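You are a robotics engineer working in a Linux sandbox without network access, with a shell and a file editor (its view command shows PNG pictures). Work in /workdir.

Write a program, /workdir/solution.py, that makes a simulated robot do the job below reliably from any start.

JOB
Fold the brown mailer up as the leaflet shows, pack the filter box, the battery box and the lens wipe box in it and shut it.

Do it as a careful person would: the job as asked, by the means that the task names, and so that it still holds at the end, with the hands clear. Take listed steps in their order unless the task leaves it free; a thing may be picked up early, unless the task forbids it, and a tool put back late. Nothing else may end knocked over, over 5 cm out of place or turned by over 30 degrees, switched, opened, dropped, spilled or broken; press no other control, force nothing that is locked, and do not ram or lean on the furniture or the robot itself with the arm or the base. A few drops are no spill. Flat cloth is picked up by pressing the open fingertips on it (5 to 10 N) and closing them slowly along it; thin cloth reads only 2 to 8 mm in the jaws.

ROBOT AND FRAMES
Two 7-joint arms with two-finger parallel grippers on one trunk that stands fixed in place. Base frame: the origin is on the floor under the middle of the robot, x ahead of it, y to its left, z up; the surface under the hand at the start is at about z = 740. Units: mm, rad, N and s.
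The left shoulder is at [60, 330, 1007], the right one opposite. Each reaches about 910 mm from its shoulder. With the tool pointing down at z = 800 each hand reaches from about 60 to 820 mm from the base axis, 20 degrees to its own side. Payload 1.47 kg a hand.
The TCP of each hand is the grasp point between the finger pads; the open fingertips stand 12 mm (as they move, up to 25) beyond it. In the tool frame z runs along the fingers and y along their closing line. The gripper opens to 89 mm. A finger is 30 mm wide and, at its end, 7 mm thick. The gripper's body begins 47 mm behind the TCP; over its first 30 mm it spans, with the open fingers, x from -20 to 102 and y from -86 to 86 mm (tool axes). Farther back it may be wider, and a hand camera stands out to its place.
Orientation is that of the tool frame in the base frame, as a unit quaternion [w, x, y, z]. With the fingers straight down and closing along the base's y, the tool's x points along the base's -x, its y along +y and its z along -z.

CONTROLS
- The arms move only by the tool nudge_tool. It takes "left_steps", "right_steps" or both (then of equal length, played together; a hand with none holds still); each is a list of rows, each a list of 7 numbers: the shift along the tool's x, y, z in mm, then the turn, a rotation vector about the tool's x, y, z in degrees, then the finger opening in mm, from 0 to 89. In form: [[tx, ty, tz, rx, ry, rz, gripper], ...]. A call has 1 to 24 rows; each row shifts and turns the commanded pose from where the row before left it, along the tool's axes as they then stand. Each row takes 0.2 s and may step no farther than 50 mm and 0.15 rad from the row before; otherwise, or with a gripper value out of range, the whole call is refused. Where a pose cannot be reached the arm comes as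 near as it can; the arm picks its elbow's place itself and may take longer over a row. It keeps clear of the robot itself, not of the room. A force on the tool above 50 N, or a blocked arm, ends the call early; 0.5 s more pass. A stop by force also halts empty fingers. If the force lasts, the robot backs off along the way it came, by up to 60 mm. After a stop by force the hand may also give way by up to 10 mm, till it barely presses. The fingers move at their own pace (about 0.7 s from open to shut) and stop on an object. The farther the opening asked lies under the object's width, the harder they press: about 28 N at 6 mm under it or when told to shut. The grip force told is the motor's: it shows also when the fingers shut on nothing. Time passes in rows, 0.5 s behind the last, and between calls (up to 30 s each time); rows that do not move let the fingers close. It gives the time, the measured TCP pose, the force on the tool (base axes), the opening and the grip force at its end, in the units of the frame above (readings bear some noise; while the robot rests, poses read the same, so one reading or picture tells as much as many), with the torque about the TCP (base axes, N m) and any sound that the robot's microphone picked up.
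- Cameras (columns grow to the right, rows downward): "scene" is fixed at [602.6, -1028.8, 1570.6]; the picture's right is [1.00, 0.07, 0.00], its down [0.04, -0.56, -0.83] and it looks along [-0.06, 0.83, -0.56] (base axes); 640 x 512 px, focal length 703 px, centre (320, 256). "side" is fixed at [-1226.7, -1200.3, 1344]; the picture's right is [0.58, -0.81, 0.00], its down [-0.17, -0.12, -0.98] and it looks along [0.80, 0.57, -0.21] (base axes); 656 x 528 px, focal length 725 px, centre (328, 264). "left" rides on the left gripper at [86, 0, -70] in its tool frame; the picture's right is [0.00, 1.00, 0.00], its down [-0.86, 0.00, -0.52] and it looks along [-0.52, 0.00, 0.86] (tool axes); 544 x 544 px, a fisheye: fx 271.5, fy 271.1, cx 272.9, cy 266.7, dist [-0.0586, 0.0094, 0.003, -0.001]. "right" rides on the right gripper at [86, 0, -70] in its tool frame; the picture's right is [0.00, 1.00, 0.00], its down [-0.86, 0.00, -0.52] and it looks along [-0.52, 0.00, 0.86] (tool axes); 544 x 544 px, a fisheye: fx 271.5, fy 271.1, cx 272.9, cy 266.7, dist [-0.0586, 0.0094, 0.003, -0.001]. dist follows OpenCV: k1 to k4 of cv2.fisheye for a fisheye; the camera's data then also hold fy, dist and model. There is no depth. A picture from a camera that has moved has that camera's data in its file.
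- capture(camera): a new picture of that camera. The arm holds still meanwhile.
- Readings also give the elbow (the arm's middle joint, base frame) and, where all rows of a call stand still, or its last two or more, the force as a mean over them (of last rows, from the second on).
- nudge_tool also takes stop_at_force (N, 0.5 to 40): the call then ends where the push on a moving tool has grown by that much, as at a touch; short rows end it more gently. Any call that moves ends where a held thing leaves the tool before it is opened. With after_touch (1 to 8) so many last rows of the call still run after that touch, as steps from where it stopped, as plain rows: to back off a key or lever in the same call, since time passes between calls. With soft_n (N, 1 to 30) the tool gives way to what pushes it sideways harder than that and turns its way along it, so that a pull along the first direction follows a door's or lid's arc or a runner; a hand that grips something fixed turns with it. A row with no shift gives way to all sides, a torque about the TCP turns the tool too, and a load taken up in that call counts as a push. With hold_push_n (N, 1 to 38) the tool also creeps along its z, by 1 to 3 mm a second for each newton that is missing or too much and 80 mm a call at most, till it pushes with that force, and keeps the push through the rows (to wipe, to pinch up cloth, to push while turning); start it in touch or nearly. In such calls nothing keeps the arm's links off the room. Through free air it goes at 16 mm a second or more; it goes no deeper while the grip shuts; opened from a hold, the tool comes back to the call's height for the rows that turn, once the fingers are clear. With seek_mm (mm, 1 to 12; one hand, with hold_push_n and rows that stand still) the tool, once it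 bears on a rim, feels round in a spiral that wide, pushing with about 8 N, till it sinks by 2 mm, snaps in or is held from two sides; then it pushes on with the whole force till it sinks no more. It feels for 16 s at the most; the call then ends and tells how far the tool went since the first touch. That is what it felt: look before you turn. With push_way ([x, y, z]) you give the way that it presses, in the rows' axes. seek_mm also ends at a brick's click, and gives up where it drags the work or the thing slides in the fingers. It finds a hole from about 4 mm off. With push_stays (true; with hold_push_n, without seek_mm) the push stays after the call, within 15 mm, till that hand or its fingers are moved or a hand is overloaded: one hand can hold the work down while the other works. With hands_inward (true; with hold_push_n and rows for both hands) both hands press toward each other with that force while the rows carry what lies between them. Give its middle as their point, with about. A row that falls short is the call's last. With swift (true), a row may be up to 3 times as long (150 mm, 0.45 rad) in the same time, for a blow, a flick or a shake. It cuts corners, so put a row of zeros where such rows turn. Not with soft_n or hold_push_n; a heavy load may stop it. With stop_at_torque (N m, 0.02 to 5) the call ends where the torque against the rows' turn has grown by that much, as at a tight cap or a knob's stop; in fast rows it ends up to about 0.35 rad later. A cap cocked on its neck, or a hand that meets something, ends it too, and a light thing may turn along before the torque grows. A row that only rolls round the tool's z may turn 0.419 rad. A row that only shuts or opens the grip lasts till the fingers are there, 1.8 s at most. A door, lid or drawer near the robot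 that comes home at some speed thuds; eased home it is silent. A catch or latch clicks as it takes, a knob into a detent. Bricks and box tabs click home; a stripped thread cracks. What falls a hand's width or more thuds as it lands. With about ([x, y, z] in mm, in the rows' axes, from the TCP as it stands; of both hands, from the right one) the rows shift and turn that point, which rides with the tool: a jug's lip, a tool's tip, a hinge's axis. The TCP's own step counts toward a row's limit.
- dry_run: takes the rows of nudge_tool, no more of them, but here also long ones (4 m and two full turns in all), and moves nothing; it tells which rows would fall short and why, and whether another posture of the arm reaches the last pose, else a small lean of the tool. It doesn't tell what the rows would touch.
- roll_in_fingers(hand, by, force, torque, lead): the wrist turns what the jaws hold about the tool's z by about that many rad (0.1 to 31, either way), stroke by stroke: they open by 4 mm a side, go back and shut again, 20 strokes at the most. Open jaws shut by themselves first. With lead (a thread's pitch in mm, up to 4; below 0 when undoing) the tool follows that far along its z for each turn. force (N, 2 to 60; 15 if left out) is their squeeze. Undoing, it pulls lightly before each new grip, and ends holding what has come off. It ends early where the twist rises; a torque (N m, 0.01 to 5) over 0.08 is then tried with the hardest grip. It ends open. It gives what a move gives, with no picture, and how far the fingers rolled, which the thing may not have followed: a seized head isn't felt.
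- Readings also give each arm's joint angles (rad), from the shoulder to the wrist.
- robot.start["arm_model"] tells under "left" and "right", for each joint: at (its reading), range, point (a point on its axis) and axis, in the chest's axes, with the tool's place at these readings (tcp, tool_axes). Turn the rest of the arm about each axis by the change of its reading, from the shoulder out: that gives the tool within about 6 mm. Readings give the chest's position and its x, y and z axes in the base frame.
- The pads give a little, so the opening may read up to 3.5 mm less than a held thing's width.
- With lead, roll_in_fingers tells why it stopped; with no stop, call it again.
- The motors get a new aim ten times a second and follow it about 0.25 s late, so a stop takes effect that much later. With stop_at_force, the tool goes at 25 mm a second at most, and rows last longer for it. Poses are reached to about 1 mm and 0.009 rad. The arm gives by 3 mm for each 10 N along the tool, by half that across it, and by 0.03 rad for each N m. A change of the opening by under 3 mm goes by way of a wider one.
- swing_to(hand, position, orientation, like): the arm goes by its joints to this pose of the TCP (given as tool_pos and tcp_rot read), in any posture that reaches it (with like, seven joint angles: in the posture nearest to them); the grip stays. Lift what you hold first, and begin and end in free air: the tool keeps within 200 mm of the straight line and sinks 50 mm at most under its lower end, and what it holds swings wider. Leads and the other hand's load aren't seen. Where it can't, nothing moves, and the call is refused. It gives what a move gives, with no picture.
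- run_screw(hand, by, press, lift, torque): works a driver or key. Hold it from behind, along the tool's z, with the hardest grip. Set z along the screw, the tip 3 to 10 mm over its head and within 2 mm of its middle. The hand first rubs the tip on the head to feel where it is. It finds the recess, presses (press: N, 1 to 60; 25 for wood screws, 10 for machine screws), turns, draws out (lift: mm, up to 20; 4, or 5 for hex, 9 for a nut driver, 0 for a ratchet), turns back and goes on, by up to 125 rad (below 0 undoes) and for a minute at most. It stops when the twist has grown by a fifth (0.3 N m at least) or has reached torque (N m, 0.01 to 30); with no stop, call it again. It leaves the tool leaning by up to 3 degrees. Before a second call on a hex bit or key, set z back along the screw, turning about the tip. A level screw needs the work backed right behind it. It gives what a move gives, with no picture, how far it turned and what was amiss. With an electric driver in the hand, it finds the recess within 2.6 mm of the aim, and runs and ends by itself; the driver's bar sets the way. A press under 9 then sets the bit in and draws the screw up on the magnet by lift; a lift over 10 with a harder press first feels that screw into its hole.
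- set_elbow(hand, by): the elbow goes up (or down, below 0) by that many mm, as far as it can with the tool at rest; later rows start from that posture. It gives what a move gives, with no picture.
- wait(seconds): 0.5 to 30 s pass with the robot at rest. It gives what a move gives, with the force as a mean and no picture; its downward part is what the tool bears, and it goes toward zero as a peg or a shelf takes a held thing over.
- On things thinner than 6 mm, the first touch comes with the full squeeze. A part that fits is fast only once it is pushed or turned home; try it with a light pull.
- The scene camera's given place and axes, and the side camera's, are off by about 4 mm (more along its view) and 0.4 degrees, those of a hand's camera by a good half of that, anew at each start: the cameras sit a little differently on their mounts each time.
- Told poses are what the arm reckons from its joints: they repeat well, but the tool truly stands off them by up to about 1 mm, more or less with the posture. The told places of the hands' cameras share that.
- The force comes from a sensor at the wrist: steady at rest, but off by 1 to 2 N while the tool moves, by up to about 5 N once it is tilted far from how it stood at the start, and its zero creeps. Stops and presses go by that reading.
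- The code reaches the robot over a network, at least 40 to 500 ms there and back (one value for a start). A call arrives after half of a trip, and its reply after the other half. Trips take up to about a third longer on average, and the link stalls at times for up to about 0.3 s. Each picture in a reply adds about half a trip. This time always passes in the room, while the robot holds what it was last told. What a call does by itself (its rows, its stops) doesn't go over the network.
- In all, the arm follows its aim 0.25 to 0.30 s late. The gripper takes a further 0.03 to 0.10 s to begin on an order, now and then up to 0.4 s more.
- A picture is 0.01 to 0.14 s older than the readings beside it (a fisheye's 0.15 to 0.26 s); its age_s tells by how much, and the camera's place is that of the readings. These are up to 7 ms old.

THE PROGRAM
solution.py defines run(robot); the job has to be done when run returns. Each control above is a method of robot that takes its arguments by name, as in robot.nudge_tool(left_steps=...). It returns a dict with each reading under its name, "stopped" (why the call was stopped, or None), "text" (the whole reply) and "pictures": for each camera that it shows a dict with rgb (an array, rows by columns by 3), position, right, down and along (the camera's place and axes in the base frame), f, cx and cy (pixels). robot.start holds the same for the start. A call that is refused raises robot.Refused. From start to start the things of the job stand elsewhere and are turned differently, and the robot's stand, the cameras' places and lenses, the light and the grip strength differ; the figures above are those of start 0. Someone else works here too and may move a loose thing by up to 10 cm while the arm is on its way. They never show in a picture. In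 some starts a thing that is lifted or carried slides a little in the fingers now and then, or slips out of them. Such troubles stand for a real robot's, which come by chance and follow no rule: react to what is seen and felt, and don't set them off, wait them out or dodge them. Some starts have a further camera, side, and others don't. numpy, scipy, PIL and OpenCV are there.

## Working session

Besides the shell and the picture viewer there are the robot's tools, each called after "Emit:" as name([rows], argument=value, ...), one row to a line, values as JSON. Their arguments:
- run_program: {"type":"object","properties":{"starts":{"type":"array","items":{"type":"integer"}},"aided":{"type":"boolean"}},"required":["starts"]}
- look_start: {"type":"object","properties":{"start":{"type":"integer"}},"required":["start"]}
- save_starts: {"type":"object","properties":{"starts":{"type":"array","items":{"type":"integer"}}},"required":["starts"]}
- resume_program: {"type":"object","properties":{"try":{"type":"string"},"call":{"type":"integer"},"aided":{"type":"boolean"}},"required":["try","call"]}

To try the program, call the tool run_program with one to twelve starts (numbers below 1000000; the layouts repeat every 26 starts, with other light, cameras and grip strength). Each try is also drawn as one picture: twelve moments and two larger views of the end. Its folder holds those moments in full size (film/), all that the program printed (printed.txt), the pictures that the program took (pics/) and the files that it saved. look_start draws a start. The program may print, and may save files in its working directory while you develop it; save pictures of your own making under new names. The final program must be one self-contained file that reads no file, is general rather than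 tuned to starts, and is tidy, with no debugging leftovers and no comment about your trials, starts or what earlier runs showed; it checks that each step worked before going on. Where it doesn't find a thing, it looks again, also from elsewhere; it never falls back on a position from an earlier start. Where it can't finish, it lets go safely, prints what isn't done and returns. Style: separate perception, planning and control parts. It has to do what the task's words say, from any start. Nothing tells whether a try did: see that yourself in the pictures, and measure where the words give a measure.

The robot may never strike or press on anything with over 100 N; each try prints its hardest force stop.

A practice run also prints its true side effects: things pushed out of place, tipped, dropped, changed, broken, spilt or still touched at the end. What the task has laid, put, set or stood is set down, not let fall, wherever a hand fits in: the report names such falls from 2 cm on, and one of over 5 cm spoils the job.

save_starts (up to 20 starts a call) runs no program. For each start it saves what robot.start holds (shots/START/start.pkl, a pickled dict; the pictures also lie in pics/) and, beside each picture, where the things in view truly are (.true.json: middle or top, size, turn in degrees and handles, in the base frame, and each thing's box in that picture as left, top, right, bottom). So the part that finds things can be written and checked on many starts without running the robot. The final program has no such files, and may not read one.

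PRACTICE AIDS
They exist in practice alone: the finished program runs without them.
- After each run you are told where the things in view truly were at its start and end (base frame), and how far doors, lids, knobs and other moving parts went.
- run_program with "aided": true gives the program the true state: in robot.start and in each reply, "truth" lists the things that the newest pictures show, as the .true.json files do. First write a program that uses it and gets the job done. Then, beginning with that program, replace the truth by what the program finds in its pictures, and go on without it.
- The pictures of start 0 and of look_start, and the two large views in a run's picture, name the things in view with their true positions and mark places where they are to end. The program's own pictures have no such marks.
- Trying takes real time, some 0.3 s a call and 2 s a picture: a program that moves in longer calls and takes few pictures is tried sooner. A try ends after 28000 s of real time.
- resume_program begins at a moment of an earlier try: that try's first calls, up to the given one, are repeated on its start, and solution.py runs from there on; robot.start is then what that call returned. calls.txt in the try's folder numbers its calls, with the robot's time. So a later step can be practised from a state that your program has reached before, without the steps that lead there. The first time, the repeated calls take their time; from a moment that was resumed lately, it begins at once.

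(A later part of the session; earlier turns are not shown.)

Emit:
run_program(starts=[156,157,158,159,160,167,169,170,173,174,175,176], aided=true)

```text
start 156: the program ran to its end; ended at 1228 s after 483 calls; force stops 0; side effects: none; picture: runs/087_start156/film.png
truly, at the start (base frame, mm): brown mailer middle [542.0, 38.0, 741.0], turned 58.0 degrees; filter box middle [543.0, 368.0, 748.0], turned 162.0 degrees; brown mailer inside top [539.0, 40.0, 743.0], turned 58.0 degrees; battery box middle [497.0, -263.0, 751.0], turned 1.0 degrees; lens wipe box middle [636.0, -229.0, 749.0], turned 21.0 degrees; brown mailer right back ear middle [530.0, 190.0, 741.0], turned to 0.0 degrees (shut 90.0, open 0.0); brown mailer right outer wall middle [612.0, 148.0, 741.0], turned to 0.0 degrees (shut 90.0, open 0.0); brown mailer right wall top middle [630.0, 177.0, 741.0], turned to 0.0 degrees (shut 90.0, open 0.0); brown mailer right inner wall middle [649.0, 206.0, 741.0], turned to 0.0 degrees (shut 90.0, open 0.0); brown mailer right lid wing middle [445.0, 230.0, 741.0], turned to 0.0 degrees (shut 90.0, open 0.0); brown mailer back wall middle [463.0, 88.0, 741.0], turned to -0.0 degrees (shut 90.0, open 0.0); brown mailer right front ear middle [685.0, 92.0, 741.0], turned to -0.0 degrees (shut 90.0, open 0.0); brown mailer lid middle [386.0, 137.0, 741.0], turned to -0.0 degrees (shut 90.0, open 0.0); brown mailer front wall middle [620.0, -12.0, 741.0], turned to 0.0 degrees (shut 90.0, open 0.0); brown mailer left inner wall middle [435.0, -130.0, 741.0], turned to 0.0 degrees (shut 90.0, open 0.0); brown mailer left wall top middle [454.0, -101.0, 741.0], turned to 0.0 degrees (shut 90.0, open 0.0)
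truly, at the end (base frame, mm): brown mailer middle [491.0, -35.0, 741.0], turned -84.0 degrees; filter box middle [480.0, -36.0, 751.0], turned 96.0 degrees; brown mailer inside top [495.0, -35.0, 743.0], turned -84.0 degrees; battery box middle [501.0, 23.0, 754.0], turned 96.0 degrees; lens wipe box middle [516.0, -86.0, 752.0], turned 97.0 degrees; brown mailer left wall top middle [481.0, 59.0, 805.0], turned to 86.3 degrees (shut 90.0, open 0.0); brown mailer right wall top middle [501.0, -130.0, 805.0], turned to 85.8 degrees (shut 90.0, open 0.0); brown mailer left front ear middle [447.0, 56.0, 772.0], turned to 89.5 degrees (shut 90.0, open 0.0); brown mailer left lid wing middle [485.0, 52.0, 781.0], turned to 88.2 degrees (shut 90.0, open 0.0); brown mailer right front ear middle [466.0, -133.0, 772.0], turned to 89.5 degrees (shut 90.0, open 0.0); brown mailer left outer wall middle [481.0, 63.0, 773.0], turned to 89.6 degrees (shut 90.0, open 0.0); brown mailer left inner wall middle [482.0, 56.0, 774.0], turned to 93.8 degrees (shut 90.0, open 0.0); brown mailer lid middle [494.0, -35.0, 804.0], turned to 92.2 degrees (shut 90.0, open 0.0); brown mailer right lid wing middle [503.0, -122.0, 781.0], turned to 88.9 degrees (shut 90.0, open 0.0); brown mailer right inner wall middle [500.0, -126.0, 774.0], turned to 93.6 degrees (shut 90.0, open 0.0); brown mailer right outer wall middle [501.0, -133.0, 773.0], turned to 89.6 degrees (shut 90.0, open 0.0)
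truly, parts that move: brown mailer right back ear turns from 90 (shut) to 0 (open) degrees: 0 at the start, -0.9 to 155.1 on the way, 89.6 at the end; brown mailer right outer wall turns from 90 (shut) to 0 (open) degrees: 0 at the start, -0.1 to 90.5 on the way, 89.6 at the end; brown mailer right wall top turns from 90 (shut) to 0 (open) degrees: 0 at the start, -2.7 to 88.5 on the way, 85.8 at the end; brown mailer right inner wall turns from 90 (shut) to 0 (open) degrees: 0 at the start, 0 to 139.6 on the way, 93.6 at the end; brown mailer right lid wing turns from 90 (shut) to 0 (open) degrees: 0 at the start, -2.8 to 89.2 on the way, 88.9 at the end; brown mailer back wall turns from 90 (shut) to 0 (open) degrees: -0 at the start, -0.1 to 136 on the way, 88.2 at the end; brown mailer right front ear turns from 90 (shut) to 0 (open) degrees: -0 at the start, -0.6 to 155.6 on the way, 89.5 at the end; brown mailer lid turns from 90 (shut) to 0 (open) degrees: -0 at the start, -0.9 to 92.2 on the way, 92.2 at the end
Trying again: the battery box has moved.
The mailer is folded, packed and shut.

start 157: the program ran to its end; ended at 1135 s after 438 calls; force stops 0; side effects: none; picture: runs/087_start157/film.png
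truly, at the start (base frame, mm): brown mailer middle [494.0, 91.0, 741.0], turned -98.0 degrees; filter box middle [418.0, 334.0, 748.0], turned -179.0 degrees; brown mailer inside top [498.0, 91.0, 743.0], turned -98.0 degrees; battery box middle [653.0, -288.0, 751.0], turned 57.0 degrees; lens wipe box middle [495.0, -235.0, 749.0], turned -75.0 degrees; brown mailer left front ear middle [420.0, 225.0, 741.0], turned to -0.0 degrees (shut 90.0, open 0.0); brown mailer front wall middle [402.0, 104.0, 741.0], turned to 0.0 degrees (shut 90.0, open 0.0); brown mailer left outer wall middle [512.0, 220.0, 741.0], turned to 0.0 degrees (shut 90.0, open 0.0); brown mailer right inner wall middle [467.0, -106.0, 741.0], turned to 0.0 degrees (shut 90.0, open 0.0); brown mailer left wall top middle [516.0, 255.0, 741.0], turned to 0.0 degrees (shut 90.0, open 0.0); brown mailer right wall top middle [472.0, -72.0, 741.0], turned to 0.0 degrees (shut 90.0, open 0.0); brown mailer left inner wall middle [521.0, 289.0, 741.0], turned to 0.0 degrees (shut 90.0, open 0.0); brown mailer right outer wall middle [476.0, -37.0, 741.0], turned to 0.0 degrees (shut 90.0, open 0.0); brown mailer left back ear middle [601.0, 200.0, 741.0], turned to 0.0 degrees (shut 90.0, open 0.0); brown mailer right front ear middle [387.0, -18.0, 741.0], turned to -0.0 degrees (shut 90.0, open 0.0); brown mailer back wall middle [586.0, 79.0, 741.0], turned to -0.0 degrees (shut 90.0, open 0.0)
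truly, at the end (base frame, mm): brown mailer middle [497.0, -25.0, 741.0], turned -85.0 degrees; filter box middle [474.0, -21.0, 751.0], turned 4.0 degrees; brown mailer inside top [500.0, -24.0, 743.0], turned -85.0 degrees; battery box middle [508.0, 36.0, 754.0], turned 94.0 degrees; lens wipe box middle [513.0, -76.0, 752.0], turned -86.0 degrees; brown mailer left wall top middle [489.0, 70.0, 805.0], turned to 86.5 degrees (shut 90.0, open 0.0); brown mailer right wall top middle [504.0, -119.0, 805.0], turned to 85.4 degrees (shut 90.0, open 0.0); brown mailer left front ear middle [454.0, 68.0, 773.0], turned to 89.5 degrees (shut 90.0, open 0.0); brown mailer right front ear middle [469.0, -122.0, 773.0], turned to 89.5 degrees (shut 90.0, open 0.0); brown mailer left lid wing middle [491.0, 63.0, 781.0], turned to 87.9 degrees (shut 90.0, open 0.0); brown mailer right lid wing middle [504.0, -112.0, 781.0], turned to 88.0 degrees (shut 90.0, open 0.0); brown mailer lid middle [498.0, -24.0, 804.0], turned to 90.7 degrees (shut 90.0, open 0.0); brown mailer left outer wall middle [489.0, 74.0, 773.0], turned to 89.6 degrees (shut 90.0, open 0.0); brown mailer left inner wall middle [489.0, 67.0, 774.0], turned to 93.9 degrees (shut 90.0, open 0.0); brown mailer right inner wall middle [504.0, -116.0, 774.0], turned to 94.9 degrees (shut 90.0, open 0.0); brown mailer right outer wall middle [504.0, -123.0, 773.0], turned to 89.6 degrees (shut 90.0, open 0.0)
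truly, parts that move: brown mailer left front ear turns from 90 (shut) to 0 (open) degrees: -0 at the start, -2.3 to 154.2 on the way, 89.5 at the end; brown mailer front wall turns from 90 (shut) to 0 (open) degrees: 0 at the start, 0 to 136.2 on the way, 88.1 at the end; brown mailer left outer wall turns from 90 (shut) to 0 (open) degrees: 0 at the start, -0.1 to 90.5 on the way, 89.6 at the end; brown mailer right inner wall turns from 90 (shut) to 0 (open) degrees: 0 at the start, 0 to 140.4 on the way, 94.9 at the end; brown mailer left wall top turns from 90 (shut) to 0 (open) degrees: 0 at the start, -2.6 to 88.1 on the way, 86.5 at the end; brown mailer right wall top turns from 90 (shut) to 0 (open) degrees: 0 at the start, -3 to 88.5 on the way, 85.4 at the end; brown mailer left inner wall turns from 90 (shut) to 0 (open) degrees: 0 at the start, 0 to 140.4 on the way, 93.9 at the end; brown mailer right outer wall turns from 90 (shut) to 0 (open) degrees: 0 at the start, 0 to 90.5 on the way, 89.6 at the end
The mailer is folded, packed and shut.

start 158: the program ran to its end; ended at 1230 s after 485 calls; force stops 0; side effects: none; picture: runs/087_start158/film.png
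truly, at the start (base frame, mm): brown mailer middle [610.0, -15.0, 741.0], turned 24.0 degrees; filter box middle [514.0, 443.0, 748.0], turned 95.0 degrees; brown mailer inside top [608.0, -12.0, 743.0], turned 24.0 degrees; battery box middle [435.0, -276.0, 751.0], turned -68.0 degrees; lens wipe box middle [650.0, -242.0, 749.0], turned -13.0 degrees; brown mailer left front ear middle [535.0, -148.0, 741.0], turned to -0.0 degrees (shut 90.0, open 0.0); brown mailer left lid wing middle [434.0, 110.0, 741.0], turned to 0.0 degrees (shut 90.0, open 0.0); brown mailer tuck flap middle [501.0, 234.0, 741.0], turned to -0.0 degrees (shut 90.0, open 0.0); brown mailer lid middle [536.0, 154.0, 741.0], turned to -0.0 degrees (shut 90.0, open 0.0); brown mailer left inner wall middle [427.0, -95.0, 741.0], turned to 0.0 degrees (shut 90.0, open 0.0); brown mailer left back ear middle [461.0, 20.0, 741.0], turned to 0.0 degrees (shut 90.0, open 0.0); brown mailer left wall top middle [459.0, -81.0, 741.0], turned to 0.0 degrees (shut 90.0, open 0.0); brown mailer left outer wall middle [491.0, -67.0, 741.0], turned to 0.0 degrees (shut 90.0, open 0.0); brown mailer back wall middle [573.0, 70.0, 741.0], turned to -0.0 degrees (shut 90.0, open 0.0); brown mailer front wall middle [647.0, -100.0, 741.0], turned to 0.0 degrees (shut 90.0, open 0.0); brown mailer right lid wing middle [637.0, 199.0, 741.0], turned to 0.0 degrees (shut 90.0, open 0.0)
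truly, at the end (base frame, mm): brown mailer middle [498.0, -34.0, 741.0], turned -84.0 degrees; filter box middle [482.0, -31.0, 751.0], turned 6.0 degrees; brown mailer inside top [502.0, -34.0, 743.0], turned -84.0 degrees; battery box middle [508.0, 27.0, 754.0], turned 96.0 degrees; lens wipe box middle [523.0, -84.0, 752.0], turned 98.0 degrees; brown mailer left wall top middle [488.0, 61.0, 805.0], turned to 86.9 degrees (shut 90.0, open 0.0); brown mailer right wall top middle [508.0, -129.0, 805.0], turned to 83.4 degrees (shut 90.0, open 0.0); brown mailer left front ear middle [454.0, 57.0, 772.0], turned to 89.5 degrees (shut 90.0, open 0.0); brown mailer left lid wing middle [489.0, 53.0, 781.0], turned to 87.9 degrees (shut 90.0, open 0.0); brown mailer right front ear middle [474.0, -132.0, 772.0], turned to 89.5 degrees (shut 90.0, open 0.0); brown mailer lid middle [499.0, -34.0, 804.0], turned to 89.4 degrees (shut 90.0, open 0.0); brown mailer left outer wall middle [488.0, 64.0, 773.0], turned to 89.6 degrees (shut 90.0, open 0.0); brown mailer left inner wall middle [489.0, 57.0, 774.0], turned to 93.5 degrees (shut 90.0, open 0.0); brown mailer right lid wing middle [507.0, -121.0, 781.0], turned to 88.6 degrees (shut 90.0, open 0.0); brown mailer right inner wall middle [508.0, -125.0, 774.0], turned to 96.3 degrees (shut 90.0, open 0.0); brown mailer right outer wall middle [508.0, -132.0, 773.0], turned to 89.6 degrees (shut 90.0, open 0.0)
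truly, parts that move: brown mailer left front ear turns from 90 (shut) to 0 (open) degrees: -0 at the start, -2 to 155.1 on the way, 89.5 at the end; brown mailer left lid wing turns from 90 (shut) to 0 (open) degrees: 0 at the start, -0.2 to 89.1 on the way, 87.9 at the end; brown mailer tuck flap turns from 90 (shut) to 0 (open) degrees: -0 at the start, -0 to 108.7 on the way, 90.2 at the end; brown mailer lid turns from 90 (shut) to 0 (open) degrees: -0 at the start, -1.3 to 89.4 on the way, 89.4 at the end; brown mailer left inner wall turns from 90 (shut) to 0 (open) degrees: 0 at the start, 0 to 137.5 on the way, 93.5 at the end; brown mailer left back ear turns from 90 (shut) to 0 (open) degrees: 0 at the start, -1.2 to 152.2 on the way, 89.6 at the end; brown mailer left wall top turns from 90 (shut) to 0 (open) degrees: 0 at the start, -2.6 to 88.9 on the way, 86.9 at the end; brown mailer left outer wall turns from 90 (shut) to 0 (open) degrees: 0 at the start, 0 to 90.5 on the way, 89.6 at the end
The mailer is folded, packed and shut.

start 159: the program ran to its end; ended at 253 s after 98 calls; force stops 1, the hardest at 61 N; side effects: none; picture: runs/087_start159/film.png
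truly, at the start (base frame, mm): brown mailer middle [553.0, -239.0, 741.0], turned -105.0 degrees; filter box middle [466.0, 208.0, 748.0], turned -120.0 degrees; brown mailer inside top [557.0, -240.0, 743.0], turned -105.0 degrees; battery box middle [433.0, -475.0, 751.0], turned -110.0 degrees; lens wipe box middle [619.0, -503.0, 749.0], turned 74.0 degrees; brown mailer left front ear middle [496.0, -97.0, 741.0], turned to -0.0 degrees (shut 90.0, open 0.0); brown mailer left inner wall middle [605.0, -47.0, 741.0], turned to 0.0 degrees (shut 90.0, open 0.0); brown mailer left wall top middle [596.0, -80.0, 741.0], turned to 0.0 degrees (shut 90.0, open 0.0); brown mailer left outer wall middle [587.0, -113.0, 741.0], turned to 0.0 degrees (shut 90.0, open 0.0); brown mailer front wall middle [464.0, -215.0, 741.0], turned to 0.0 degrees (shut 90.0, open 0.0); brown mailer right front ear middle [433.0, -333.0, 741.0], turned to -0.0 degrees (shut 90.0, open 0.0); brown mailer left back ear middle [674.0, -145.0, 741.0], turned to 0.0 degrees (shut 90.0, open 0.0); brown mailer right outer wall middle [520.0, -365.0, 741.0], turned to 0.0 degrees (shut 90.0, open 0.0); brown mailer right wall top middle [511.0, -398.0, 741.0], turned to 0.0 degrees (shut 90.0, open 0.0); brown mailer right inner wall middle [502.0, -431.0, 741.0], turned to 0.0 degrees (shut 90.0, open 0.0); brown mailer back wall middle [643.0, -263.0, 741.0], turned to -0.0 degrees (shut 90.0, open 0.0)
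truly, at the end (base frame, mm): brown mailer middle [488.0, -116.0, 742.0], turned -93.0 degrees; filter box middle [464.0, 275.0, 748.0], turned -140.0 degrees; brown mailer inside top [492.0, -116.0, 743.0], turned -93.0 degrees; battery box middle [432.0, -530.0, 751.0], turned -130.0 degrees; lens wipe box middle [619.0, -503.0, 749.0], turned 74.0 degrees; brown mailer left front ear middle [402.0, 10.0, 742.0], turned to 0.3 degrees (shut 90.0, open 0.0); brown mailer right front ear middle [390.0, -234.0, 742.0], turned to 0.0 degrees (shut 90.0, open 0.0); brown mailer left outer wall middle [494.0, 14.0, 742.0], turned to -0.0 degrees (shut 90.0, open 0.0); brown mailer left wall top middle [496.0, 48.0, 742.0], turned to 0.0 degrees (shut 90.0, open 0.0); brown mailer right wall top middle [480.0, -281.0, 742.0], turned to 0.0 degrees (shut 90.0, open 0.0); brown mailer right inner wall middle [478.0, -315.0, 742.0], turned to -0.0 degrees (shut 90.0, open 0.0); brown mailer left inner wall middle [497.0, 83.0, 742.0], turned to 0.0 degrees (shut 90.0, open 0.0); brown mailer front wall middle [395.0, -112.0, 742.0], turned to -0.0 degrees (shut 90.0, open 0.0); brown mailer right outer wall middle [482.0, -246.0, 742.0], turned to -0.0 degrees (shut 90.0, open 0.0); brown mailer left back ear middle [585.0, 2.0, 742.0], turned to 0.0 degrees (shut 90.0, open 0.0); brown mailer right back ear middle [573.0, -243.0, 742.0], turned to 0.0 degrees (shut 90.0, open 0.0)
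truly, parts that move: brown mailer left front ear turns from 90 (shut) to 0 (open) degrees: -0 at the start, -0 to 0.3 on the way, 0.3 at the end; brown mailer left inner wall turns from 90 (shut) to 0 (open) degrees: 0 at the start, 0 to 0 on the way, 0 at the end; brown mailer left wall top turns from 90 (shut) to 0 (open) degrees: 0 at the start, 0 to 0 on the way, 0 at the end; brown mailer left outer wall turns from 90 (shut) to 0 (open) degrees: 0 at the start, 0 to 0 on the way, -0 at the end; brown mailer front wall turns from 90 (shut) to 0 (open) degrees: 0 at the start, 0 to 0 on the way, -0 at the end; brown mailer right front ear turns from 90 (shut) to 0 (open) degrees: -0 at the start, -0.1 to -0 on the way, 0 at the end; brown mailer left back ear turns from 90 (shut) to 0 (open) degrees: 0 at the start, 0 to 0 on the way, 0 at the end; brown mailer right outer wall turns from 90 (shut) to 0 (open) degrees: 0 at the start, 0 to 0 on the way, -0 at the end
Trying again: the battery box has moved.
Trying again: the right hand did not get hold of the ear.
Stopped because a swing was stopped: stopped (right hand): the force on the tool passed its limit at 61 N (the readings are from after the stop); the commanded pose is now the measured one. Not done: raising the front and the back wall, turning the ears in, raising the side walls, rolling the side walls over, packing, shutting the lid.

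start 160: the program ran to its end; ended at 1168 s after 467 calls; force stops 0; side effects: none; picture: runs/087_start160/film.png
truly, at the start (base frame, mm): brown mailer middle [572.0, -77.0, 741.0], turned -63.0 degrees; filter box middle [568.0, 190.0, 748.0], turned 15.0 degrees; brown mailer inside top [575.0, -76.0, 743.0], turned -63.0 degrees; battery box middle [593.0, -398.0, 751.0], turned 110.0 degrees; lens wipe box middle [739.0, -357.0, 749.0], turned -53.0 degrees; brown mailer left inner wall middle [481.0, 100.0, 741.0], turned to 0.0 degrees (shut 90.0, open 0.0); brown mailer left wall top middle [497.0, 69.0, 741.0], turned to 0.0 degrees (shut 90.0, open 0.0); brown mailer left outer wall middle [513.0, 38.0, 741.0], turned to 0.0 degrees (shut 90.0, open 0.0); brown mailer left back ear middle [598.0, 73.0, 741.0], turned to 0.0 degrees (shut 90.0, open 0.0); brown mailer left front ear middle [435.0, -10.0, 741.0], turned to -0.0 degrees (shut 90.0, open 0.0); brown mailer left lid wing middle [687.0, 105.0, 741.0], turned to 0.0 degrees (shut 90.0, open 0.0); brown mailer right front ear middle [546.0, -228.0, 741.0], turned to -0.0 degrees (shut 90.0, open 0.0); brown mailer back wall middle [655.0, -35.0, 741.0], turned to -0.0 degrees (shut 90.0, open 0.0); brown mailer front wall middle [489.0, -120.0, 741.0], turned to 0.0 degrees (shut 90.0, open 0.0); brown mailer lid middle [736.0, 6.0, 741.0], turned to -0.0 degrees (shut 90.0, open 0.0); brown mailer right wall top middle [647.0, -224.0, 741.0], turned to 0.0 degrees (shut 90.0, open 0.0)
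truly, at the end (base frame, mm): brown mailer middle [558.0, -12.0, 741.0], turned -85.0 degrees; brown mailer inside top [562.0, -11.0, 743.0], turned -85.0 degrees; battery box middle [569.0, 48.0, 754.0], turned 95.0 degrees; lens wipe box middle [577.0, -63.0, 752.0], turned -85.0 degrees; brown mailer left wall top middle [550.0, 83.0, 805.0], turned to 87.7 degrees (shut 90.0, open 0.0); brown mailer right wall top middle [566.0, -106.0, 805.0], turned to 78.5 degrees (shut 90.0, open 0.0); brown mailer left front ear middle [515.0, 80.0, 773.0], turned to 89.5 degrees (shut 90.0, open 0.0); brown mailer left lid wing middle [550.0, 76.0, 781.0], turned to 87.9 degrees (shut 90.0, open 0.0); brown mailer right front ear middle [532.0, -109.0, 773.0], turned to 89.5 degrees (shut 90.0, open 0.0); brown mailer lid middle [559.0, -12.0, 804.0], turned to 89.2 degrees (shut 90.0, open 0.0); brown mailer right lid wing middle [565.0, -99.0, 781.0], turned to 88.9 degrees (shut 90.0, open 0.0); brown mailer left outer wall middle [550.0, 87.0, 773.0], turned to 89.6 degrees (shut 90.0, open 0.0); brown mailer left inner wall middle [550.0, 80.0, 774.0], turned to 92.7 degrees (shut 90.0, open 0.0); brown mailer right inner wall middle [566.0, -103.0, 775.0], turned to 100.8 degrees (shut 90.0, open 0.0); brown mailer right outer wall middle [567.0, -110.0, 773.0], turned to 89.7 degrees (shut 90.0, open 0.0); brown mailer tuck flap middle [500.0, -17.0, 776.0], turned to 90.3 degrees (shut 90.0, open 0.0)
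truly, parts that move: brown mailer left inner wall turns from 90 (shut) to 0 (open) degrees: 0 at the start, 0 to 140.2 on the way, 92.7 at the end; brown mailer left wall top turns from 90 (shut) to 0 (open) degrees: 0 at the start, -2.7 to 89.3 on the way, 87.7 at the end; brown mailer left outer wall turns from 90 (shut) to 0 (open) degrees: 0 at the start, -0.3 to 90.5 on the way, 89.6 at the end; brown mailer left back ear turns from 90 (shut) to 0 (open) degrees: 0 at the start, -3.2 to 152.1 on the way, 89.6 at the end; brown mailer left front ear turns from 90 (shut) to 0 (open) degrees: -0 at the start, -2.1 to 156.4 on the way, 89.5 at the end; brown mailer left lid wing turns from 90 (shut) to 0 (open) degrees: 0 at the start, 0 to 89 on the way, 87.9 at the end; brown mailer right front ear turns from 90 (shut) to 0 (open) degrees: -0 at the start, -0.7 to 155 on the way, 89.5 at the end; brown mailer back wall turns from 90 (shut) to 0 (open) degrees: -0 at the start, -0.1 to 136.6 on the way, 90.9 at the end
Trying again: the lens wipe box slipped out.
Trying again: a move was stopped: stopped in row 8 (right hand): the held thing left the tool; the commanded pose is now the measured one.
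The mailer is folded, packed and shut.

start 167: the program ran to its end; ended at 1120 s after 444 calls; force stops 0; side effects: none; picture: runs/087_start167/film.png
truly, at the start (base frame, mm): brown mailer middle [546.0, -112.0, 741.0], turned -87.0 degrees; filter box middle [633.0, 154.0, 748.0], turned 83.0 degrees; brown mailer inside top [550.0, -112.0, 743.0], turned -87.0 degrees; battery box middle [628.0, -424.0, 751.0], turned 40.0 degrees; lens wipe box middle [773.0, -417.0, 749.0], turned -127.0 degrees; brown mailer right front ear middle [461.0, -239.0, 741.0], turned to -0.0 degrees (shut 90.0, open 0.0); brown mailer left front ear middle [448.0, 5.0, 741.0], turned to -0.0 degrees (shut 90.0, open 0.0); brown mailer left wall top middle [537.0, 53.0, 741.0], turned to 0.0 degrees (shut 90.0, open 0.0); brown mailer right wall top middle [555.0, -276.0, 741.0], turned to 0.0 degrees (shut 90.0, open 0.0); brown mailer left outer wall middle [539.0, 18.0, 741.0], turned to 0.0 degrees (shut 90.0, open 0.0); brown mailer left inner wall middle [535.0, 87.0, 741.0], turned to 0.0 degrees (shut 90.0, open 0.0); brown mailer right inner wall middle [557.0, -311.0, 741.0], turned to 0.0 degrees (shut 90.0, open 0.0); brown mailer right outer wall middle [553.0, -242.0, 741.0], turned to 0.0 degrees (shut 90.0, open 0.0); brown mailer front wall middle [453.0, -117.0, 741.0], turned to 0.0 degrees (shut 90.0, open 0.0); brown mailer left back ear middle [631.0, 16.0, 741.0], turned to 0.0 degrees (shut 90.0, open 0.0); brown mailer right back ear middle [645.0, -229.0, 741.0], turned to 0.0 degrees (shut 90.0, open 0.0)
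truly, at the end (base frame, mm): brown mailer middle [561.0, -37.0, 741.0], turned -86.0 degrees; filter box middle [546.0, -37.0, 751.0], turned 94.0 degrees; brown mailer inside top [565.0, -37.0, 743.0], turned -86.0 degrees; battery box middle [571.0, 22.0, 754.0], turned 95.0 degrees; lens wipe box middle [582.0, -95.0, 752.0], turned -81.0 degrees; brown mailer left wall top middle [553.0, 58.0, 805.0], turned to 86.9 degrees (shut 90.0, open 0.0); brown mailer right wall top middle [568.0, -132.0, 805.0], turned to 87.4 degrees (shut 90.0, open 0.0); brown mailer left front ear middle [518.0, 55.0, 773.0], turned to 89.5 degrees (shut 90.0, open 0.0); brown mailer right front ear middle [533.0, -135.0, 773.0], turned to 89.5 degrees (shut 90.0, open 0.0); brown mailer left lid wing middle [556.0, 51.0, 780.0], turned to 88.1 degrees (shut 90.0, open 0.0); brown mailer right lid wing middle [569.0, -124.0, 780.0], turned to 88.1 degrees (shut 90.0, open 0.0); brown mailer lid middle [563.0, -37.0, 804.0], turned to 91.5 degrees (shut 90.0, open 0.0); brown mailer left outer wall middle [553.0, 61.0, 773.0], turned to 89.6 degrees (shut 90.0, open 0.0); brown mailer left inner wall middle [554.0, 55.0, 774.0], turned to 93.4 degrees (shut 90.0, open 0.0); brown mailer right inner wall middle [568.0, -129.0, 774.0], turned to 92.8 degrees (shut 90.0, open 0.0); brown mailer right outer wall middle [568.0, -135.0, 773.0], turned to 89.6 degrees (shut 90.0, open 0.0)
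truly, parts that move: brown mailer right front ear turns from 90 (shut) to 0 (open) degrees: -0 at the start, -0.5 to 156.4 on the way, 89.5 at the end; brown mailer left front ear turns from 90 (shut) to 0 (open) degrees: -0 at the start, -1.5 to 153 on the way, 89.5 at the end; brown mailer left wall top turns from 90 (shut) to 0 (open) degrees: 0 at the start, -2.9 to 88.7 on the way, 86.9 at the end; brown mailer right wall top turns from 90 (shut) to 0 (open) degrees: 0 at the start, -2.3 to 90.5 on the way, 87.4 at the end; brown mailer left outer wall turns from 90 (shut) to 0 (open) degrees: 0 at the start, -0.1 to 90.5 on the way, 89.6 at the end; brown mailer left inner wall turns from 90 (shut) to 0 (open) degrees: 0 at the start, 0 to 140.9 on the way, 93.4 at the end; brown mailer right inner wall turns from 90 (shut) to 0 (open) degrees: 0 at the start, 0 to 140.6 on the way, 92.8 at the end; brown mailer right outer wall turns from 90 (shut) to 0 (open) degrees: 0 at the start, -0.6 to 90.5 on the way, 89.6 at the end
The mailer is folded, packed and shut.

start 169: the program ran to its end; ended at 1453 s after 511 calls; force stops 0; side effects: none; picture: runs/087_start169/film.png
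truly, at the start (base frame, mm): brown mailer middle [522.0, -83.0, 741.0], turned -112.0 degrees; filter box middle [486.0, 256.0, 748.0], turned 67.0 degrees; brown mailer inside top [526.0, -84.0, 743.0], turned -112.0 degrees; battery box middle [511.0, -388.0, 751.0], turned -125.0 degrees; lens wipe box middle [501.0, -509.0, 749.0], turned 102.0 degrees; brown mailer left front ear middle [483.0, 65.0, 741.0], turned to -0.0 degrees (shut 90.0, open 0.0); brown mailer front wall middle [436.0, -48.0, 741.0], turned to 0.0 degrees (shut 90.0, open 0.0); brown mailer left outer wall middle [571.0, 38.0, 741.0], turned to 0.0 degrees (shut 90.0, open 0.0); brown mailer left wall top middle [584.0, 70.0, 741.0], turned to 0.0 degrees (shut 90.0, open 0.0); brown mailer left inner wall middle [597.0, 102.0, 741.0], turned to 0.0 degrees (shut 90.0, open 0.0); brown mailer left back ear middle [653.0, -4.0, 741.0], turned to 0.0 degrees (shut 90.0, open 0.0); brown mailer right front ear middle [391.0, -162.0, 741.0], turned to -0.0 degrees (shut 90.0, open 0.0); brown mailer back wall middle [609.0, -118.0, 741.0], turned to -0.0 degrees (shut 90.0, open 0.0); brown mailer right outer wall middle [474.0, -203.0, 741.0], turned to 0.0 degrees (shut 90.0, open 0.0); brown mailer right inner wall middle [448.0, -267.0, 741.0], turned to 0.0 degrees (shut 90.0, open 0.0); brown mailer right wall top middle [461.0, -236.0, 741.0], turned to 0.0 degrees (shut 90.0, open 0.0)
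truly, at the end (base frame, mm): brown mailer middle [495.0, -114.0, 741.0], turned -90.0 degrees; filter box middle [484.0, -108.0, 751.0], turned 0.0 degrees; brown mailer inside top [499.0, -114.0, 743.0], turned -90.0 degrees; battery box middle [512.0, -54.0, 754.0], turned -90.0 degrees; lens wipe box middle [514.0, -169.0, 752.0], turned 94.0 degrees; brown mailer right wall top middle [495.0, -209.0, 805.0], turned to 83.5 degrees (shut 90.0, open 0.0); brown mailer left wall top middle [495.0, -18.0, 805.0], turned to 87.3 degrees (shut 90.0, open 0.0); brown mailer right front ear middle [461.0, -209.0, 771.0], turned to 89.6 degrees (shut 90.0, open 0.0); brown mailer left front ear middle [461.0, -19.0, 771.0], turned to 89.6 degrees (shut 90.0, open 0.0); brown mailer right lid wing middle [496.0, -201.0, 781.0], turned to 88.4 degrees (shut 90.0, open 0.0); brown mailer left lid wing middle [496.0, -26.0, 781.0], turned to 88.0 degrees (shut 90.0, open 0.0); brown mailer lid middle [497.0, -114.0, 804.0], turned to 90.6 degrees (shut 90.0, open 0.0); brown mailer right inner wall middle [495.0, -205.0, 774.0], turned to 96.4 degrees (shut 90.0, open 0.0); brown mailer right outer wall middle [495.0, -212.0, 773.0], turned to 89.6 degrees (shut 90.0, open 0.0); brown mailer left outer wall middle [495.0, -15.0, 773.0], turned to 89.6 degrees (shut 90.0, open 0.0); brown mailer left inner wall middle [495.0, -22.0, 774.0], turned to 93.0 degrees (shut 90.0, open 0.0)
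truly, parts that move: brown mailer left front ear turns from 90 (shut) to 0 (open) degrees: -0 at the start, -1.9 to 154.7 on the way, 89.6 at the end; brown mailer front wall turns from 90 (shut) to 0 (open) degrees: 0 at the start, 0 to 135.8 on the way, 90.9 at the end; brown mailer left outer wall turns from 90 (shut) to 0 (open) degrees: 0 at the start, 0 to 90.5 on the way, 89.6 at the end; brown mailer left wall top turns from 90 (shut) to 0 (open) degrees: 0 at the start, -2.8 to 90.1 on the way, 87.3 at the end; brown mailer left inner wall turns from 90 (shut) to 0 (open) degrees: 0 at the start, 0 to 140.6 on the way, 93 at the end; brown mailer left back ear turns from 90 (shut) to 0 (open) degrees: 0 at the start, -1.2 to 155.1 on the way, 89.5 at the end; brown mailer right front ear turns from 90 (shut) to 0 (open) degrees: -0 at the start, -0.4 to 156.5 on the way, 89.6 at the end; brown mailer back wall turns from 90 (shut) to 0 (open) degrees: -0 at the start, -0.1 to 136.2 on the way, 89.5 at the end
Trying again: a move was stopped: stopped in row 21 (right hand): the held thing left the tool; the commanded pose is now the measured one.
Trying again: the lens wipe box is not where it was.
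Trying again: a move was stopped: stopped in row 14 (left hand): the held thing left the tool; the commanded pose is now the measured one.
The mailer is folded, packed and shut.

start 170: the program ran to its end; ended at 1178 s after 464 calls; force stops 0; side effects: none; picture: runs/087_start170/film.png
truly, at the start (base frame, mm): brown mailer middle [557.0, 185.0, 741.0], turned -106.0 degrees; filter box middle [633.0, 482.0, 748.0], turned 34.0 degrees; brown mailer inside top [561.0, 184.0, 743.0], turned -106.0 degrees; battery box middle [505.0, -116.0, 751.0], turned 173.0 degrees; lens wipe box middle [639.0, -186.0, 749.0], turned 120.0 degrees; brown mailer right inner wall middle [503.0, -6.0, 741.0], turned to 0.0 degrees (shut 90.0, open 0.0); brown mailer right wall top middle [513.0, 27.0, 741.0], turned to 0.0 degrees (shut 90.0, open 0.0); brown mailer right outer wall middle [522.0, 60.0, 741.0], turned to 0.0 degrees (shut 90.0, open 0.0); brown mailer right front ear middle [436.0, 92.0, 741.0], turned to -0.0 degrees (shut 90.0, open 0.0); brown mailer right back ear middle [612.0, 43.0, 741.0], turned to 0.0 degrees (shut 90.0, open 0.0); brown mailer left front ear middle [502.0, 328.0, 741.0], turned to -0.0 degrees (shut 90.0, open 0.0); brown mailer front wall middle [468.0, 210.0, 741.0], turned to 0.0 degrees (shut 90.0, open 0.0); brown mailer right lid wing middle [706.0, 29.0, 741.0], turned to 0.0 degrees (shut 90.0, open 0.0); brown mailer left outer wall middle [593.0, 310.0, 741.0], turned to 0.0 degrees (shut 90.0, open 0.0); brown mailer left wall top middle [602.0, 344.0, 741.0], turned to 0.0 degrees (shut 90.0, open 0.0); brown mailer left inner wall middle [611.0, 377.0, 741.0], turned to 0.0 degrees (shut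 90.0, open 0.0)
truly, at the end (base frame, mm): brown mailer middle [510.0, -27.0, 741.0], turned -85.0 degrees; filter box middle [493.0, -26.0, 751.0], turned 95.0 degrees; lens wipe box middle [528.0, -78.0, 752.0], turned 95.0 degrees; brown mailer left wall top middle [503.0, 68.0, 805.0], turned to 90.2 degrees (shut 90.0, open 0.0); brown mailer right wall top middle [518.0, -122.0, 805.0], turned to 86.1 degrees (shut 90.0, open 0.0); brown mailer left front ear middle [469.0, 65.0, 772.0], turned to 89.6 degrees (shut 90.0, open 0.0); brown mailer left lid wing middle [504.0, 61.0, 781.0], turned to 87.9 degrees (shut 90.0, open 0.0); brown mailer right front ear middle [484.0, -125.0, 772.0], turned to 89.6 degrees (shut 90.0, open 0.0); brown mailer lid middle [512.0, -27.0, 805.0], turned to 89.7 degrees (shut 90.0, open 0.0); brown mailer right lid wing middle [518.0, -114.0, 781.0], turned to 88.3 degrees (shut 90.0, open 0.0); brown mailer left outer wall middle [502.0, 71.0, 773.0], turned to 89.6 degrees (shut 90.0, open 0.0); brown mailer left inner wall middle [503.0, 65.0, 773.0], turned to 90.2 degrees (shut 90.0, open 0.0); brown mailer right inner wall middle [518.0, -118.0, 774.0], turned to 93.9 degrees (shut 90.0, open 0.0); brown mailer right outer wall middle [518.0, -125.0, 773.0], turned to 89.6 degrees (shut 90.0, open 0.0); brown mailer tuck flap middle [452.0, -32.0, 777.0], turned to 89.9 degrees (shut 90.0, open 0.0); brown mailer front wall middle [449.0, -32.0, 773.0], turned to 90.3 degrees (shut 90.0, open 0.0)
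truly, parts that move: brown mailer right inner wall turns from 90 (shut) to 0 (open) degrees: 0 at the start, 0 to 140.5 on the way, 93.9 at the end; brown mailer right wall top turns from 90 (shut) to 0 (open) degrees: 0 at the start, -2.6 to 90.5 on the way, 86.1 at the end; brown mailer right outer wall turns from 90 (shut) to 0 (open) degrees: 0 at the start, -0.3 to 90.5 on the way, 89.6 at the end; brown mailer right front ear turns from 90 (shut) to 0 (open) degrees: -0 at the start, -0.5 to 153.8 on the way, 89.6 at the end; brown mailer right back ear turns from 90 (shut) to 0 (open) degrees: 0 at the start, -1.1 to 155.6 on the way, 89.5 at the end; brown mailer left front ear turns from 90 (shut) to 0 (open) degrees: -0 at the start, -1.8 to 154.3 on the way, 89.6 at the end; brown mailer front wall turns from 90 (shut) to 0 (open) degrees: 0 at the start, -0.1 to 135.7 on the way, 90.3 at the end; brown mailer right lid wing turns from 90 (shut) to 0 (open) degrees: 0 at the start, -1.3 to 89.1 on the way, 88.3 at the end
The mailer is folded, packed and shut.

start 173: the program ran to its end; ended at 1170 s after 446 calls; force stops 0; side effects: none; picture: runs/087_start173/film.png
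truly, at the start (base frame, mm): brown mailer middle [540.0, -9.0, 741.0], turned -103.0 degrees; filter box middle [495.0, 380.0, 748.0], turned -11.0 degrees; brown mailer inside top [544.0, -10.0, 743.0], turned -103.0 degrees; battery box middle [500.0, -328.0, 751.0], turned 167.0 degrees; lens wipe box middle [633.0, -302.0, 749.0], turned 67.0 degrees; brown mailer left front ear middle [477.0, 130.0, 741.0], turned to -0.0 degrees (shut 90.0, open 0.0); brown mailer left outer wall middle [568.0, 118.0, 741.0], turned to 0.0 degrees (shut 90.0, open 0.0); brown mailer left wall top middle [575.0, 152.0, 741.0], turned to 0.0 degrees (shut 90.0, open 0.0); brown mailer left inner wall middle [583.0, 185.0, 741.0], turned to 0.0 degrees (shut 90.0, open 0.0); brown mailer front wall middle [449.0, 11.0, 741.0], turned to 0.0 degrees (shut 90.0, open 0.0); brown mailer left back ear middle [656.0, 90.0, 741.0], turned to 0.0 degrees (shut 90.0, open 0.0); brown mailer back wall middle [631.0, -30.0, 741.0], turned to -0.0 degrees (shut 90.0, open 0.0); brown mailer right inner wall middle [496.0, -204.0, 741.0], turned to 0.0 degrees (shut 90.0, open 0.0); brown mailer right front ear middle [423.0, -109.0, 741.0], turned to -0.0 degrees (shut 90.0, open 0.0); brown mailer right wall top middle [504.0, -170.0, 741.0], turned to 0.0 degrees (shut 90.0, open 0.0); brown mailer right outer wall middle [511.0, -136.0, 741.0], turned to 0.0 degrees (shut 90.0, open 0.0)
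truly, at the end (base frame, mm): brown mailer middle [518.0, -27.0, 741.0], turned -87.0 degrees; filter box middle [500.0, -24.0, 751.0], turned -87.0 degrees; brown mailer inside top [522.0, -27.0, 743.0], turned -87.0 degrees; battery box middle [532.0, 33.0, 754.0], turned 93.0 degrees; lens wipe box middle [531.0, -78.0, 752.0], turned 94.0 degrees; brown mailer left wall top middle [512.0, 68.0, 805.0], turned to 87.3 degrees (shut 90.0, open 0.0); brown mailer right wall top middle [523.0, -122.0, 805.0], turned to 90.1 degrees (shut 90.0, open 0.0); brown mailer left front ear middle [478.0, 66.0, 772.0], turned to 89.5 degrees (shut 90.0, open 0.0); brown mailer right front ear middle [489.0, -124.0, 772.0], turned to 89.5 degrees (shut 90.0, open 0.0); brown mailer left lid wing middle [513.0, 61.0, 781.0], turned to 87.9 degrees (shut 90.0, open 0.0); brown mailer right lid wing middle [523.0, -115.0, 781.0], turned to 87.9 degrees (shut 90.0, open 0.0); brown mailer lid middle [519.0, -27.0, 804.0], turned to 90.1 degrees (shut 90.0, open 0.0); brown mailer left outer wall middle [512.0, 71.0, 773.0], turned to 89.6 degrees (shut 90.0, open 0.0); brown mailer left inner wall middle [512.0, 65.0, 774.0], turned to 93.1 degrees (shut 90.0, open 0.0); brown mailer right outer wall middle [523.0, -125.0, 773.0], turned to 89.6 degrees (shut 90.0, open 0.0); brown mailer right inner wall middle [523.0, -119.0, 773.0], turned to 90.3 degrees (shut 90.0, open 0.0)
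truly, parts that move: brown mailer left front ear turns from 90 (shut) to 0 (open) degrees: -0 at the start, -1.9 to 154.1 on the way, 89.5 at the end; brown mailer left outer wall turns from 90 (shut) to 0 (open) degrees: 0 at the start, 0 to 90.5 on the way, 89.6 at the end; brown mailer left wall top turns from 90 (shut) to 0 (open) degrees: 0 at the start, -2.5 to 88.9 on the way, 87.3 at the end; brown mailer left inner wall turns from 90 (shut) to 0 (open) degrees: 0 at the start, 0 to 140.1 on the way, 93.1 at the end; brown mailer front wall turns from 90 (shut) to 0 (open) degrees: 0 at the start, 0 to 135.8 on the way, 88.8 at the end; brown mailer left back ear turns from 90 (shut) to 0 (open) degrees: 0 at the start, -1.3 to 154.3 on the way, 89.6 at the end; brown mailer back wall turns from 90 (shut) to 0 (open) degrees: -0 at the start, -0.1 to 136.2 on the way, 90.4 at the end; brown mailer right inner wall turns from 90 (shut) to 0 (open) degrees: 0 at the start, 0 to 140.7 on the way, 90.3 at the end
The mailer is folded, packed and shut.

start 174: the program ran to its end; ended at 1261 s after 511 calls; force stops 0; side effects: none; picture: runs/087_start174/film.png
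truly, at the start (base frame, mm): brown mailer middle [549.0, 68.0, 741.0], turned -100.0 degrees; filter box middle [512.0, 386.0, 748.0], turned -87.0 degrees; brown mailer inside top [553.0, 67.0, 743.0], turned -100.0 degrees; battery box middle [501.0, -334.0, 751.0], turned -26.0 degrees; lens wipe box middle [750.0, -156.0, 749.0], turned 161.0 degrees; brown mailer left front ear middle [480.0, 204.0, 741.0], turned to -0.0 degrees (shut 90.0, open 0.0); brown mailer right inner wall middle [516.0, -128.0, 741.0], turned to 0.0 degrees (shut 90.0, open 0.0); brown mailer front wall middle [458.0, 84.0, 741.0], turned to 0.0 degrees (shut 90.0, open 0.0); brown mailer right wall top middle [522.0, -95.0, 741.0], turned to 0.0 degrees (shut 90.0, open 0.0); brown mailer right front ear middle [438.0, -37.0, 741.0], turned to -0.0 degrees (shut 90.0, open 0.0); brown mailer right outer wall middle [528.0, -60.0, 741.0], turned to 0.0 degrees (shut 90.0, open 0.0); brown mailer left outer wall middle [571.0, 196.0, 741.0], turned to 0.0 degrees (shut 90.0, open 0.0); brown mailer left wall top middle [577.0, 230.0, 741.0], turned to 0.0 degrees (shut 90.0, open 0.0); brown mailer left inner wall middle [583.0, 264.0, 741.0], turned to 0.0 degrees (shut 90.0, open 0.0); brown mailer right back ear middle [619.0, -68.0, 741.0], turned to 0.0 degrees (shut 90.0, open 0.0); brown mailer left back ear middle [660.0, 173.0, 741.0], turned to 0.0 degrees (shut 90.0, open 0.0)
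truly, at the end (base frame, mm): brown mailer middle [520.0, -32.0, 741.0], turned -87.0 degrees; filter box middle [509.0, -30.0, 751.0], turned -177.0 degrees; brown mailer inside top [524.0, -32.0, 743.0], turned -87.0 degrees; battery box middle [533.0, 26.0, 754.0], turned -87.0 degrees; lens wipe box middle [542.0, -84.0, 752.0], turned -86.0 degrees; brown mailer left wall top middle [515.0, 63.0, 805.0], turned to 86.9 degrees (shut 90.0, open 0.0); brown mailer right wall top middle [525.0, -127.0, 805.0], turned to 86.5 degrees (shut 90.0, open 0.0); brown mailer left front ear middle [481.0, 61.0, 772.0], turned to 89.6 degrees (shut 90.0, open 0.0); brown mailer left lid wing middle [516.0, 55.0, 781.0], turned to 88.0 degrees (shut 90.0, open 0.0); brown mailer right front ear middle [492.0, -129.0, 772.0], turned to 89.6 degrees (shut 90.0, open 0.0); brown mailer right lid wing middle [525.0, -120.0, 781.0], turned to 88.0 degrees (shut 90.0, open 0.0); brown mailer lid middle [521.0, -32.0, 804.0], turned to 90.1 degrees (shut 90.0, open 0.0); brown mailer left outer wall middle [514.0, 66.0, 773.0], turned to 89.6 degrees (shut 90.0, open 0.0); brown mailer left inner wall middle [515.0, 60.0, 774.0], turned to 93.4 degrees (shut 90.0, open 0.0); brown mailer right inner wall middle [525.0, -124.0, 774.0], turned to 93.8 degrees (shut 90.0, open 0.0); brown mailer right outer wall middle [525.0, -131.0, 773.0], turned to 89.6 degrees (shut 90.0, open 0.0)
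truly, parts that move: brown mailer left front ear turns from 90 (shut) to 0 (open) degrees: -0 at the start, -1.8 to 153.2 on the way, 89.6 at the end; brown mailer right inner wall turns from 90 (shut) to 0 (open) degrees: 0 at the start, 0 to 140.1 on the way, 93.8 at the end; brown mailer front wall turns from 90 (shut) to 0 (open) degrees: 0 at the start, 0 to 135.8 on the way, 90.3 at the end; brown mailer right wall top turns from 90 (shut) to 0 (open) degrees: 0 at the start, -2.8 to 90.3 on the way, 86.5 at the end; brown mailer right front ear turns from 90 (shut) to 0 (open) degrees: -0 at the start, -0.5 to 155.7 on the way, 89.6 at the end; brown mailer right outer wall turns from 90 (shut) to 0 (open) degrees: 0 at the start, -0.2 to 90.5 on the way, 89.6 at the end; brown mailer left outer wall turns from 90 (shut) to 0 (open) degrees: 0 at the start, -0.1 to 90.5 on the way, 89.6 at the end; brown mailer left wall top turns from 90 (shut) to 0 (open) degrees: 0 at the start, -1.9 to 89.7 on the way, 86.9 at the end
Trying again: the lens wipe box is not where it was.
Trying again: a move was stopped: stopped in row 16 (left hand): the held thing left the tool; the commanded pose is now the measured one.
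Trying again: a move was stopped: stopped in row 13 (left hand): the held thing left the tool; the commanded pose is now the measured one.
The mailer is folded, packed and shut.

start 175: the program ran to its end; ended at 1175 s after 451 calls; force stops 0; side effects: none; picture: runs/087_start175/film.png
truly, at the start (base frame, mm): brown mailer middle [456.0, 15.0, 741.0], turned -124.0 degrees; filter box middle [387.0, 400.0, 748.0], turned 101.0 degrees; brown mailer inside top [459.0, 13.0, 743.0], turned -124.0 degrees; battery box middle [572.0, -343.0, 751.0], turned -65.0 degrees; lens wipe box middle [349.0, -296.0, 749.0], turned 134.0 degrees; brown mailer right lid wing middle [548.0, -180.0, 741.0], turned to 0.0 degrees (shut 90.0, open 0.0); brown mailer right back ear middle [464.0, -138.0, 741.0], turned to 0.0 degrees (shut 90.0, open 0.0); brown mailer right inner wall middle [345.0, -150.0, 741.0], turned to 0.0 degrees (shut 90.0, open 0.0); brown mailer right wall top middle [364.0, -121.0, 741.0], turned to 0.0 degrees (shut 90.0, open 0.0); brown mailer right outer wall middle [383.0, -93.0, 741.0], turned to 0.0 degrees (shut 90.0, open 0.0); brown mailer left front ear middle [449.0, 168.0, 741.0], turned to -0.0 degrees (shut 90.0, open 0.0); brown mailer lid middle [609.0, -88.0, 741.0], turned to -0.0 degrees (shut 90.0, open 0.0); brown mailer left outer wall middle [529.0, 123.0, 741.0], turned to 0.0 degrees (shut 90.0, open 0.0); brown mailer front wall middle [379.0, 67.0, 741.0], turned to 0.0 degrees (shut 90.0, open 0.0); brown mailer left wall top middle [548.0, 152.0, 741.0], turned to 0.0 degrees (shut 90.0, open 0.0); brown mailer back wall middle [533.0, -37.0, 741.0], turned to -0.0 degrees (shut 90.0,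 open 0.0)
truly, at the end (base frame, mm): brown mailer middle [491.0, -89.0, 741.0], turned -88.0 degrees; filter box middle [475.0, -86.0, 751.0], turned 2.0 degrees; brown mailer inside top [495.0, -89.0, 743.0], turned -88.0 degrees; battery box middle [502.0, -31.0, 754.0], turned -88.0 degrees; lens wipe box middle [507.0, -141.0, 752.0], turned 93.0 degrees; brown mailer left wall top middle [487.0, 6.0, 805.0], turned to 88.1 degrees (shut 90.0, open 0.0); brown mailer right wall top middle [494.0, -184.0, 805.0], turned to 89.9 degrees (shut 90.0, open 0.0); brown mailer left front ear middle [453.0, 5.0, 772.0], turned to 89.5 degrees (shut 90.0, open 0.0); brown mailer right front ear middle [459.0, -186.0, 772.0], turned to 89.5 degrees (shut 90.0, open 0.0); brown mailer left lid wing middle [488.0, -2.0, 781.0], turned to 87.9 degrees (shut 90.0, open 0.0); brown mailer right lid wing middle [494.0, -177.0, 781.0], turned to 88.0 degrees (shut 90.0, open 0.0); brown mailer lid middle [492.0, -89.0, 804.0], turned to 90.1 degrees (shut 90.0, open 0.0); brown mailer left outer wall middle [487.0, 9.0, 773.0], turned to 89.6 degrees (shut 90.0, open 0.0); brown mailer left inner wall middle [488.0, 3.0, 774.0], turned to 92.3 degrees (shut 90.0, open 0.0); brown mailer right outer wall middle [494.0, -188.0, 773.0], turned to 89.6 degrees (shut 90.0, open 0.0); brown mailer right inner wall middle [494.0, -181.0, 774.0], turned to 90.5 degrees (shut 90.0, open 0.0)
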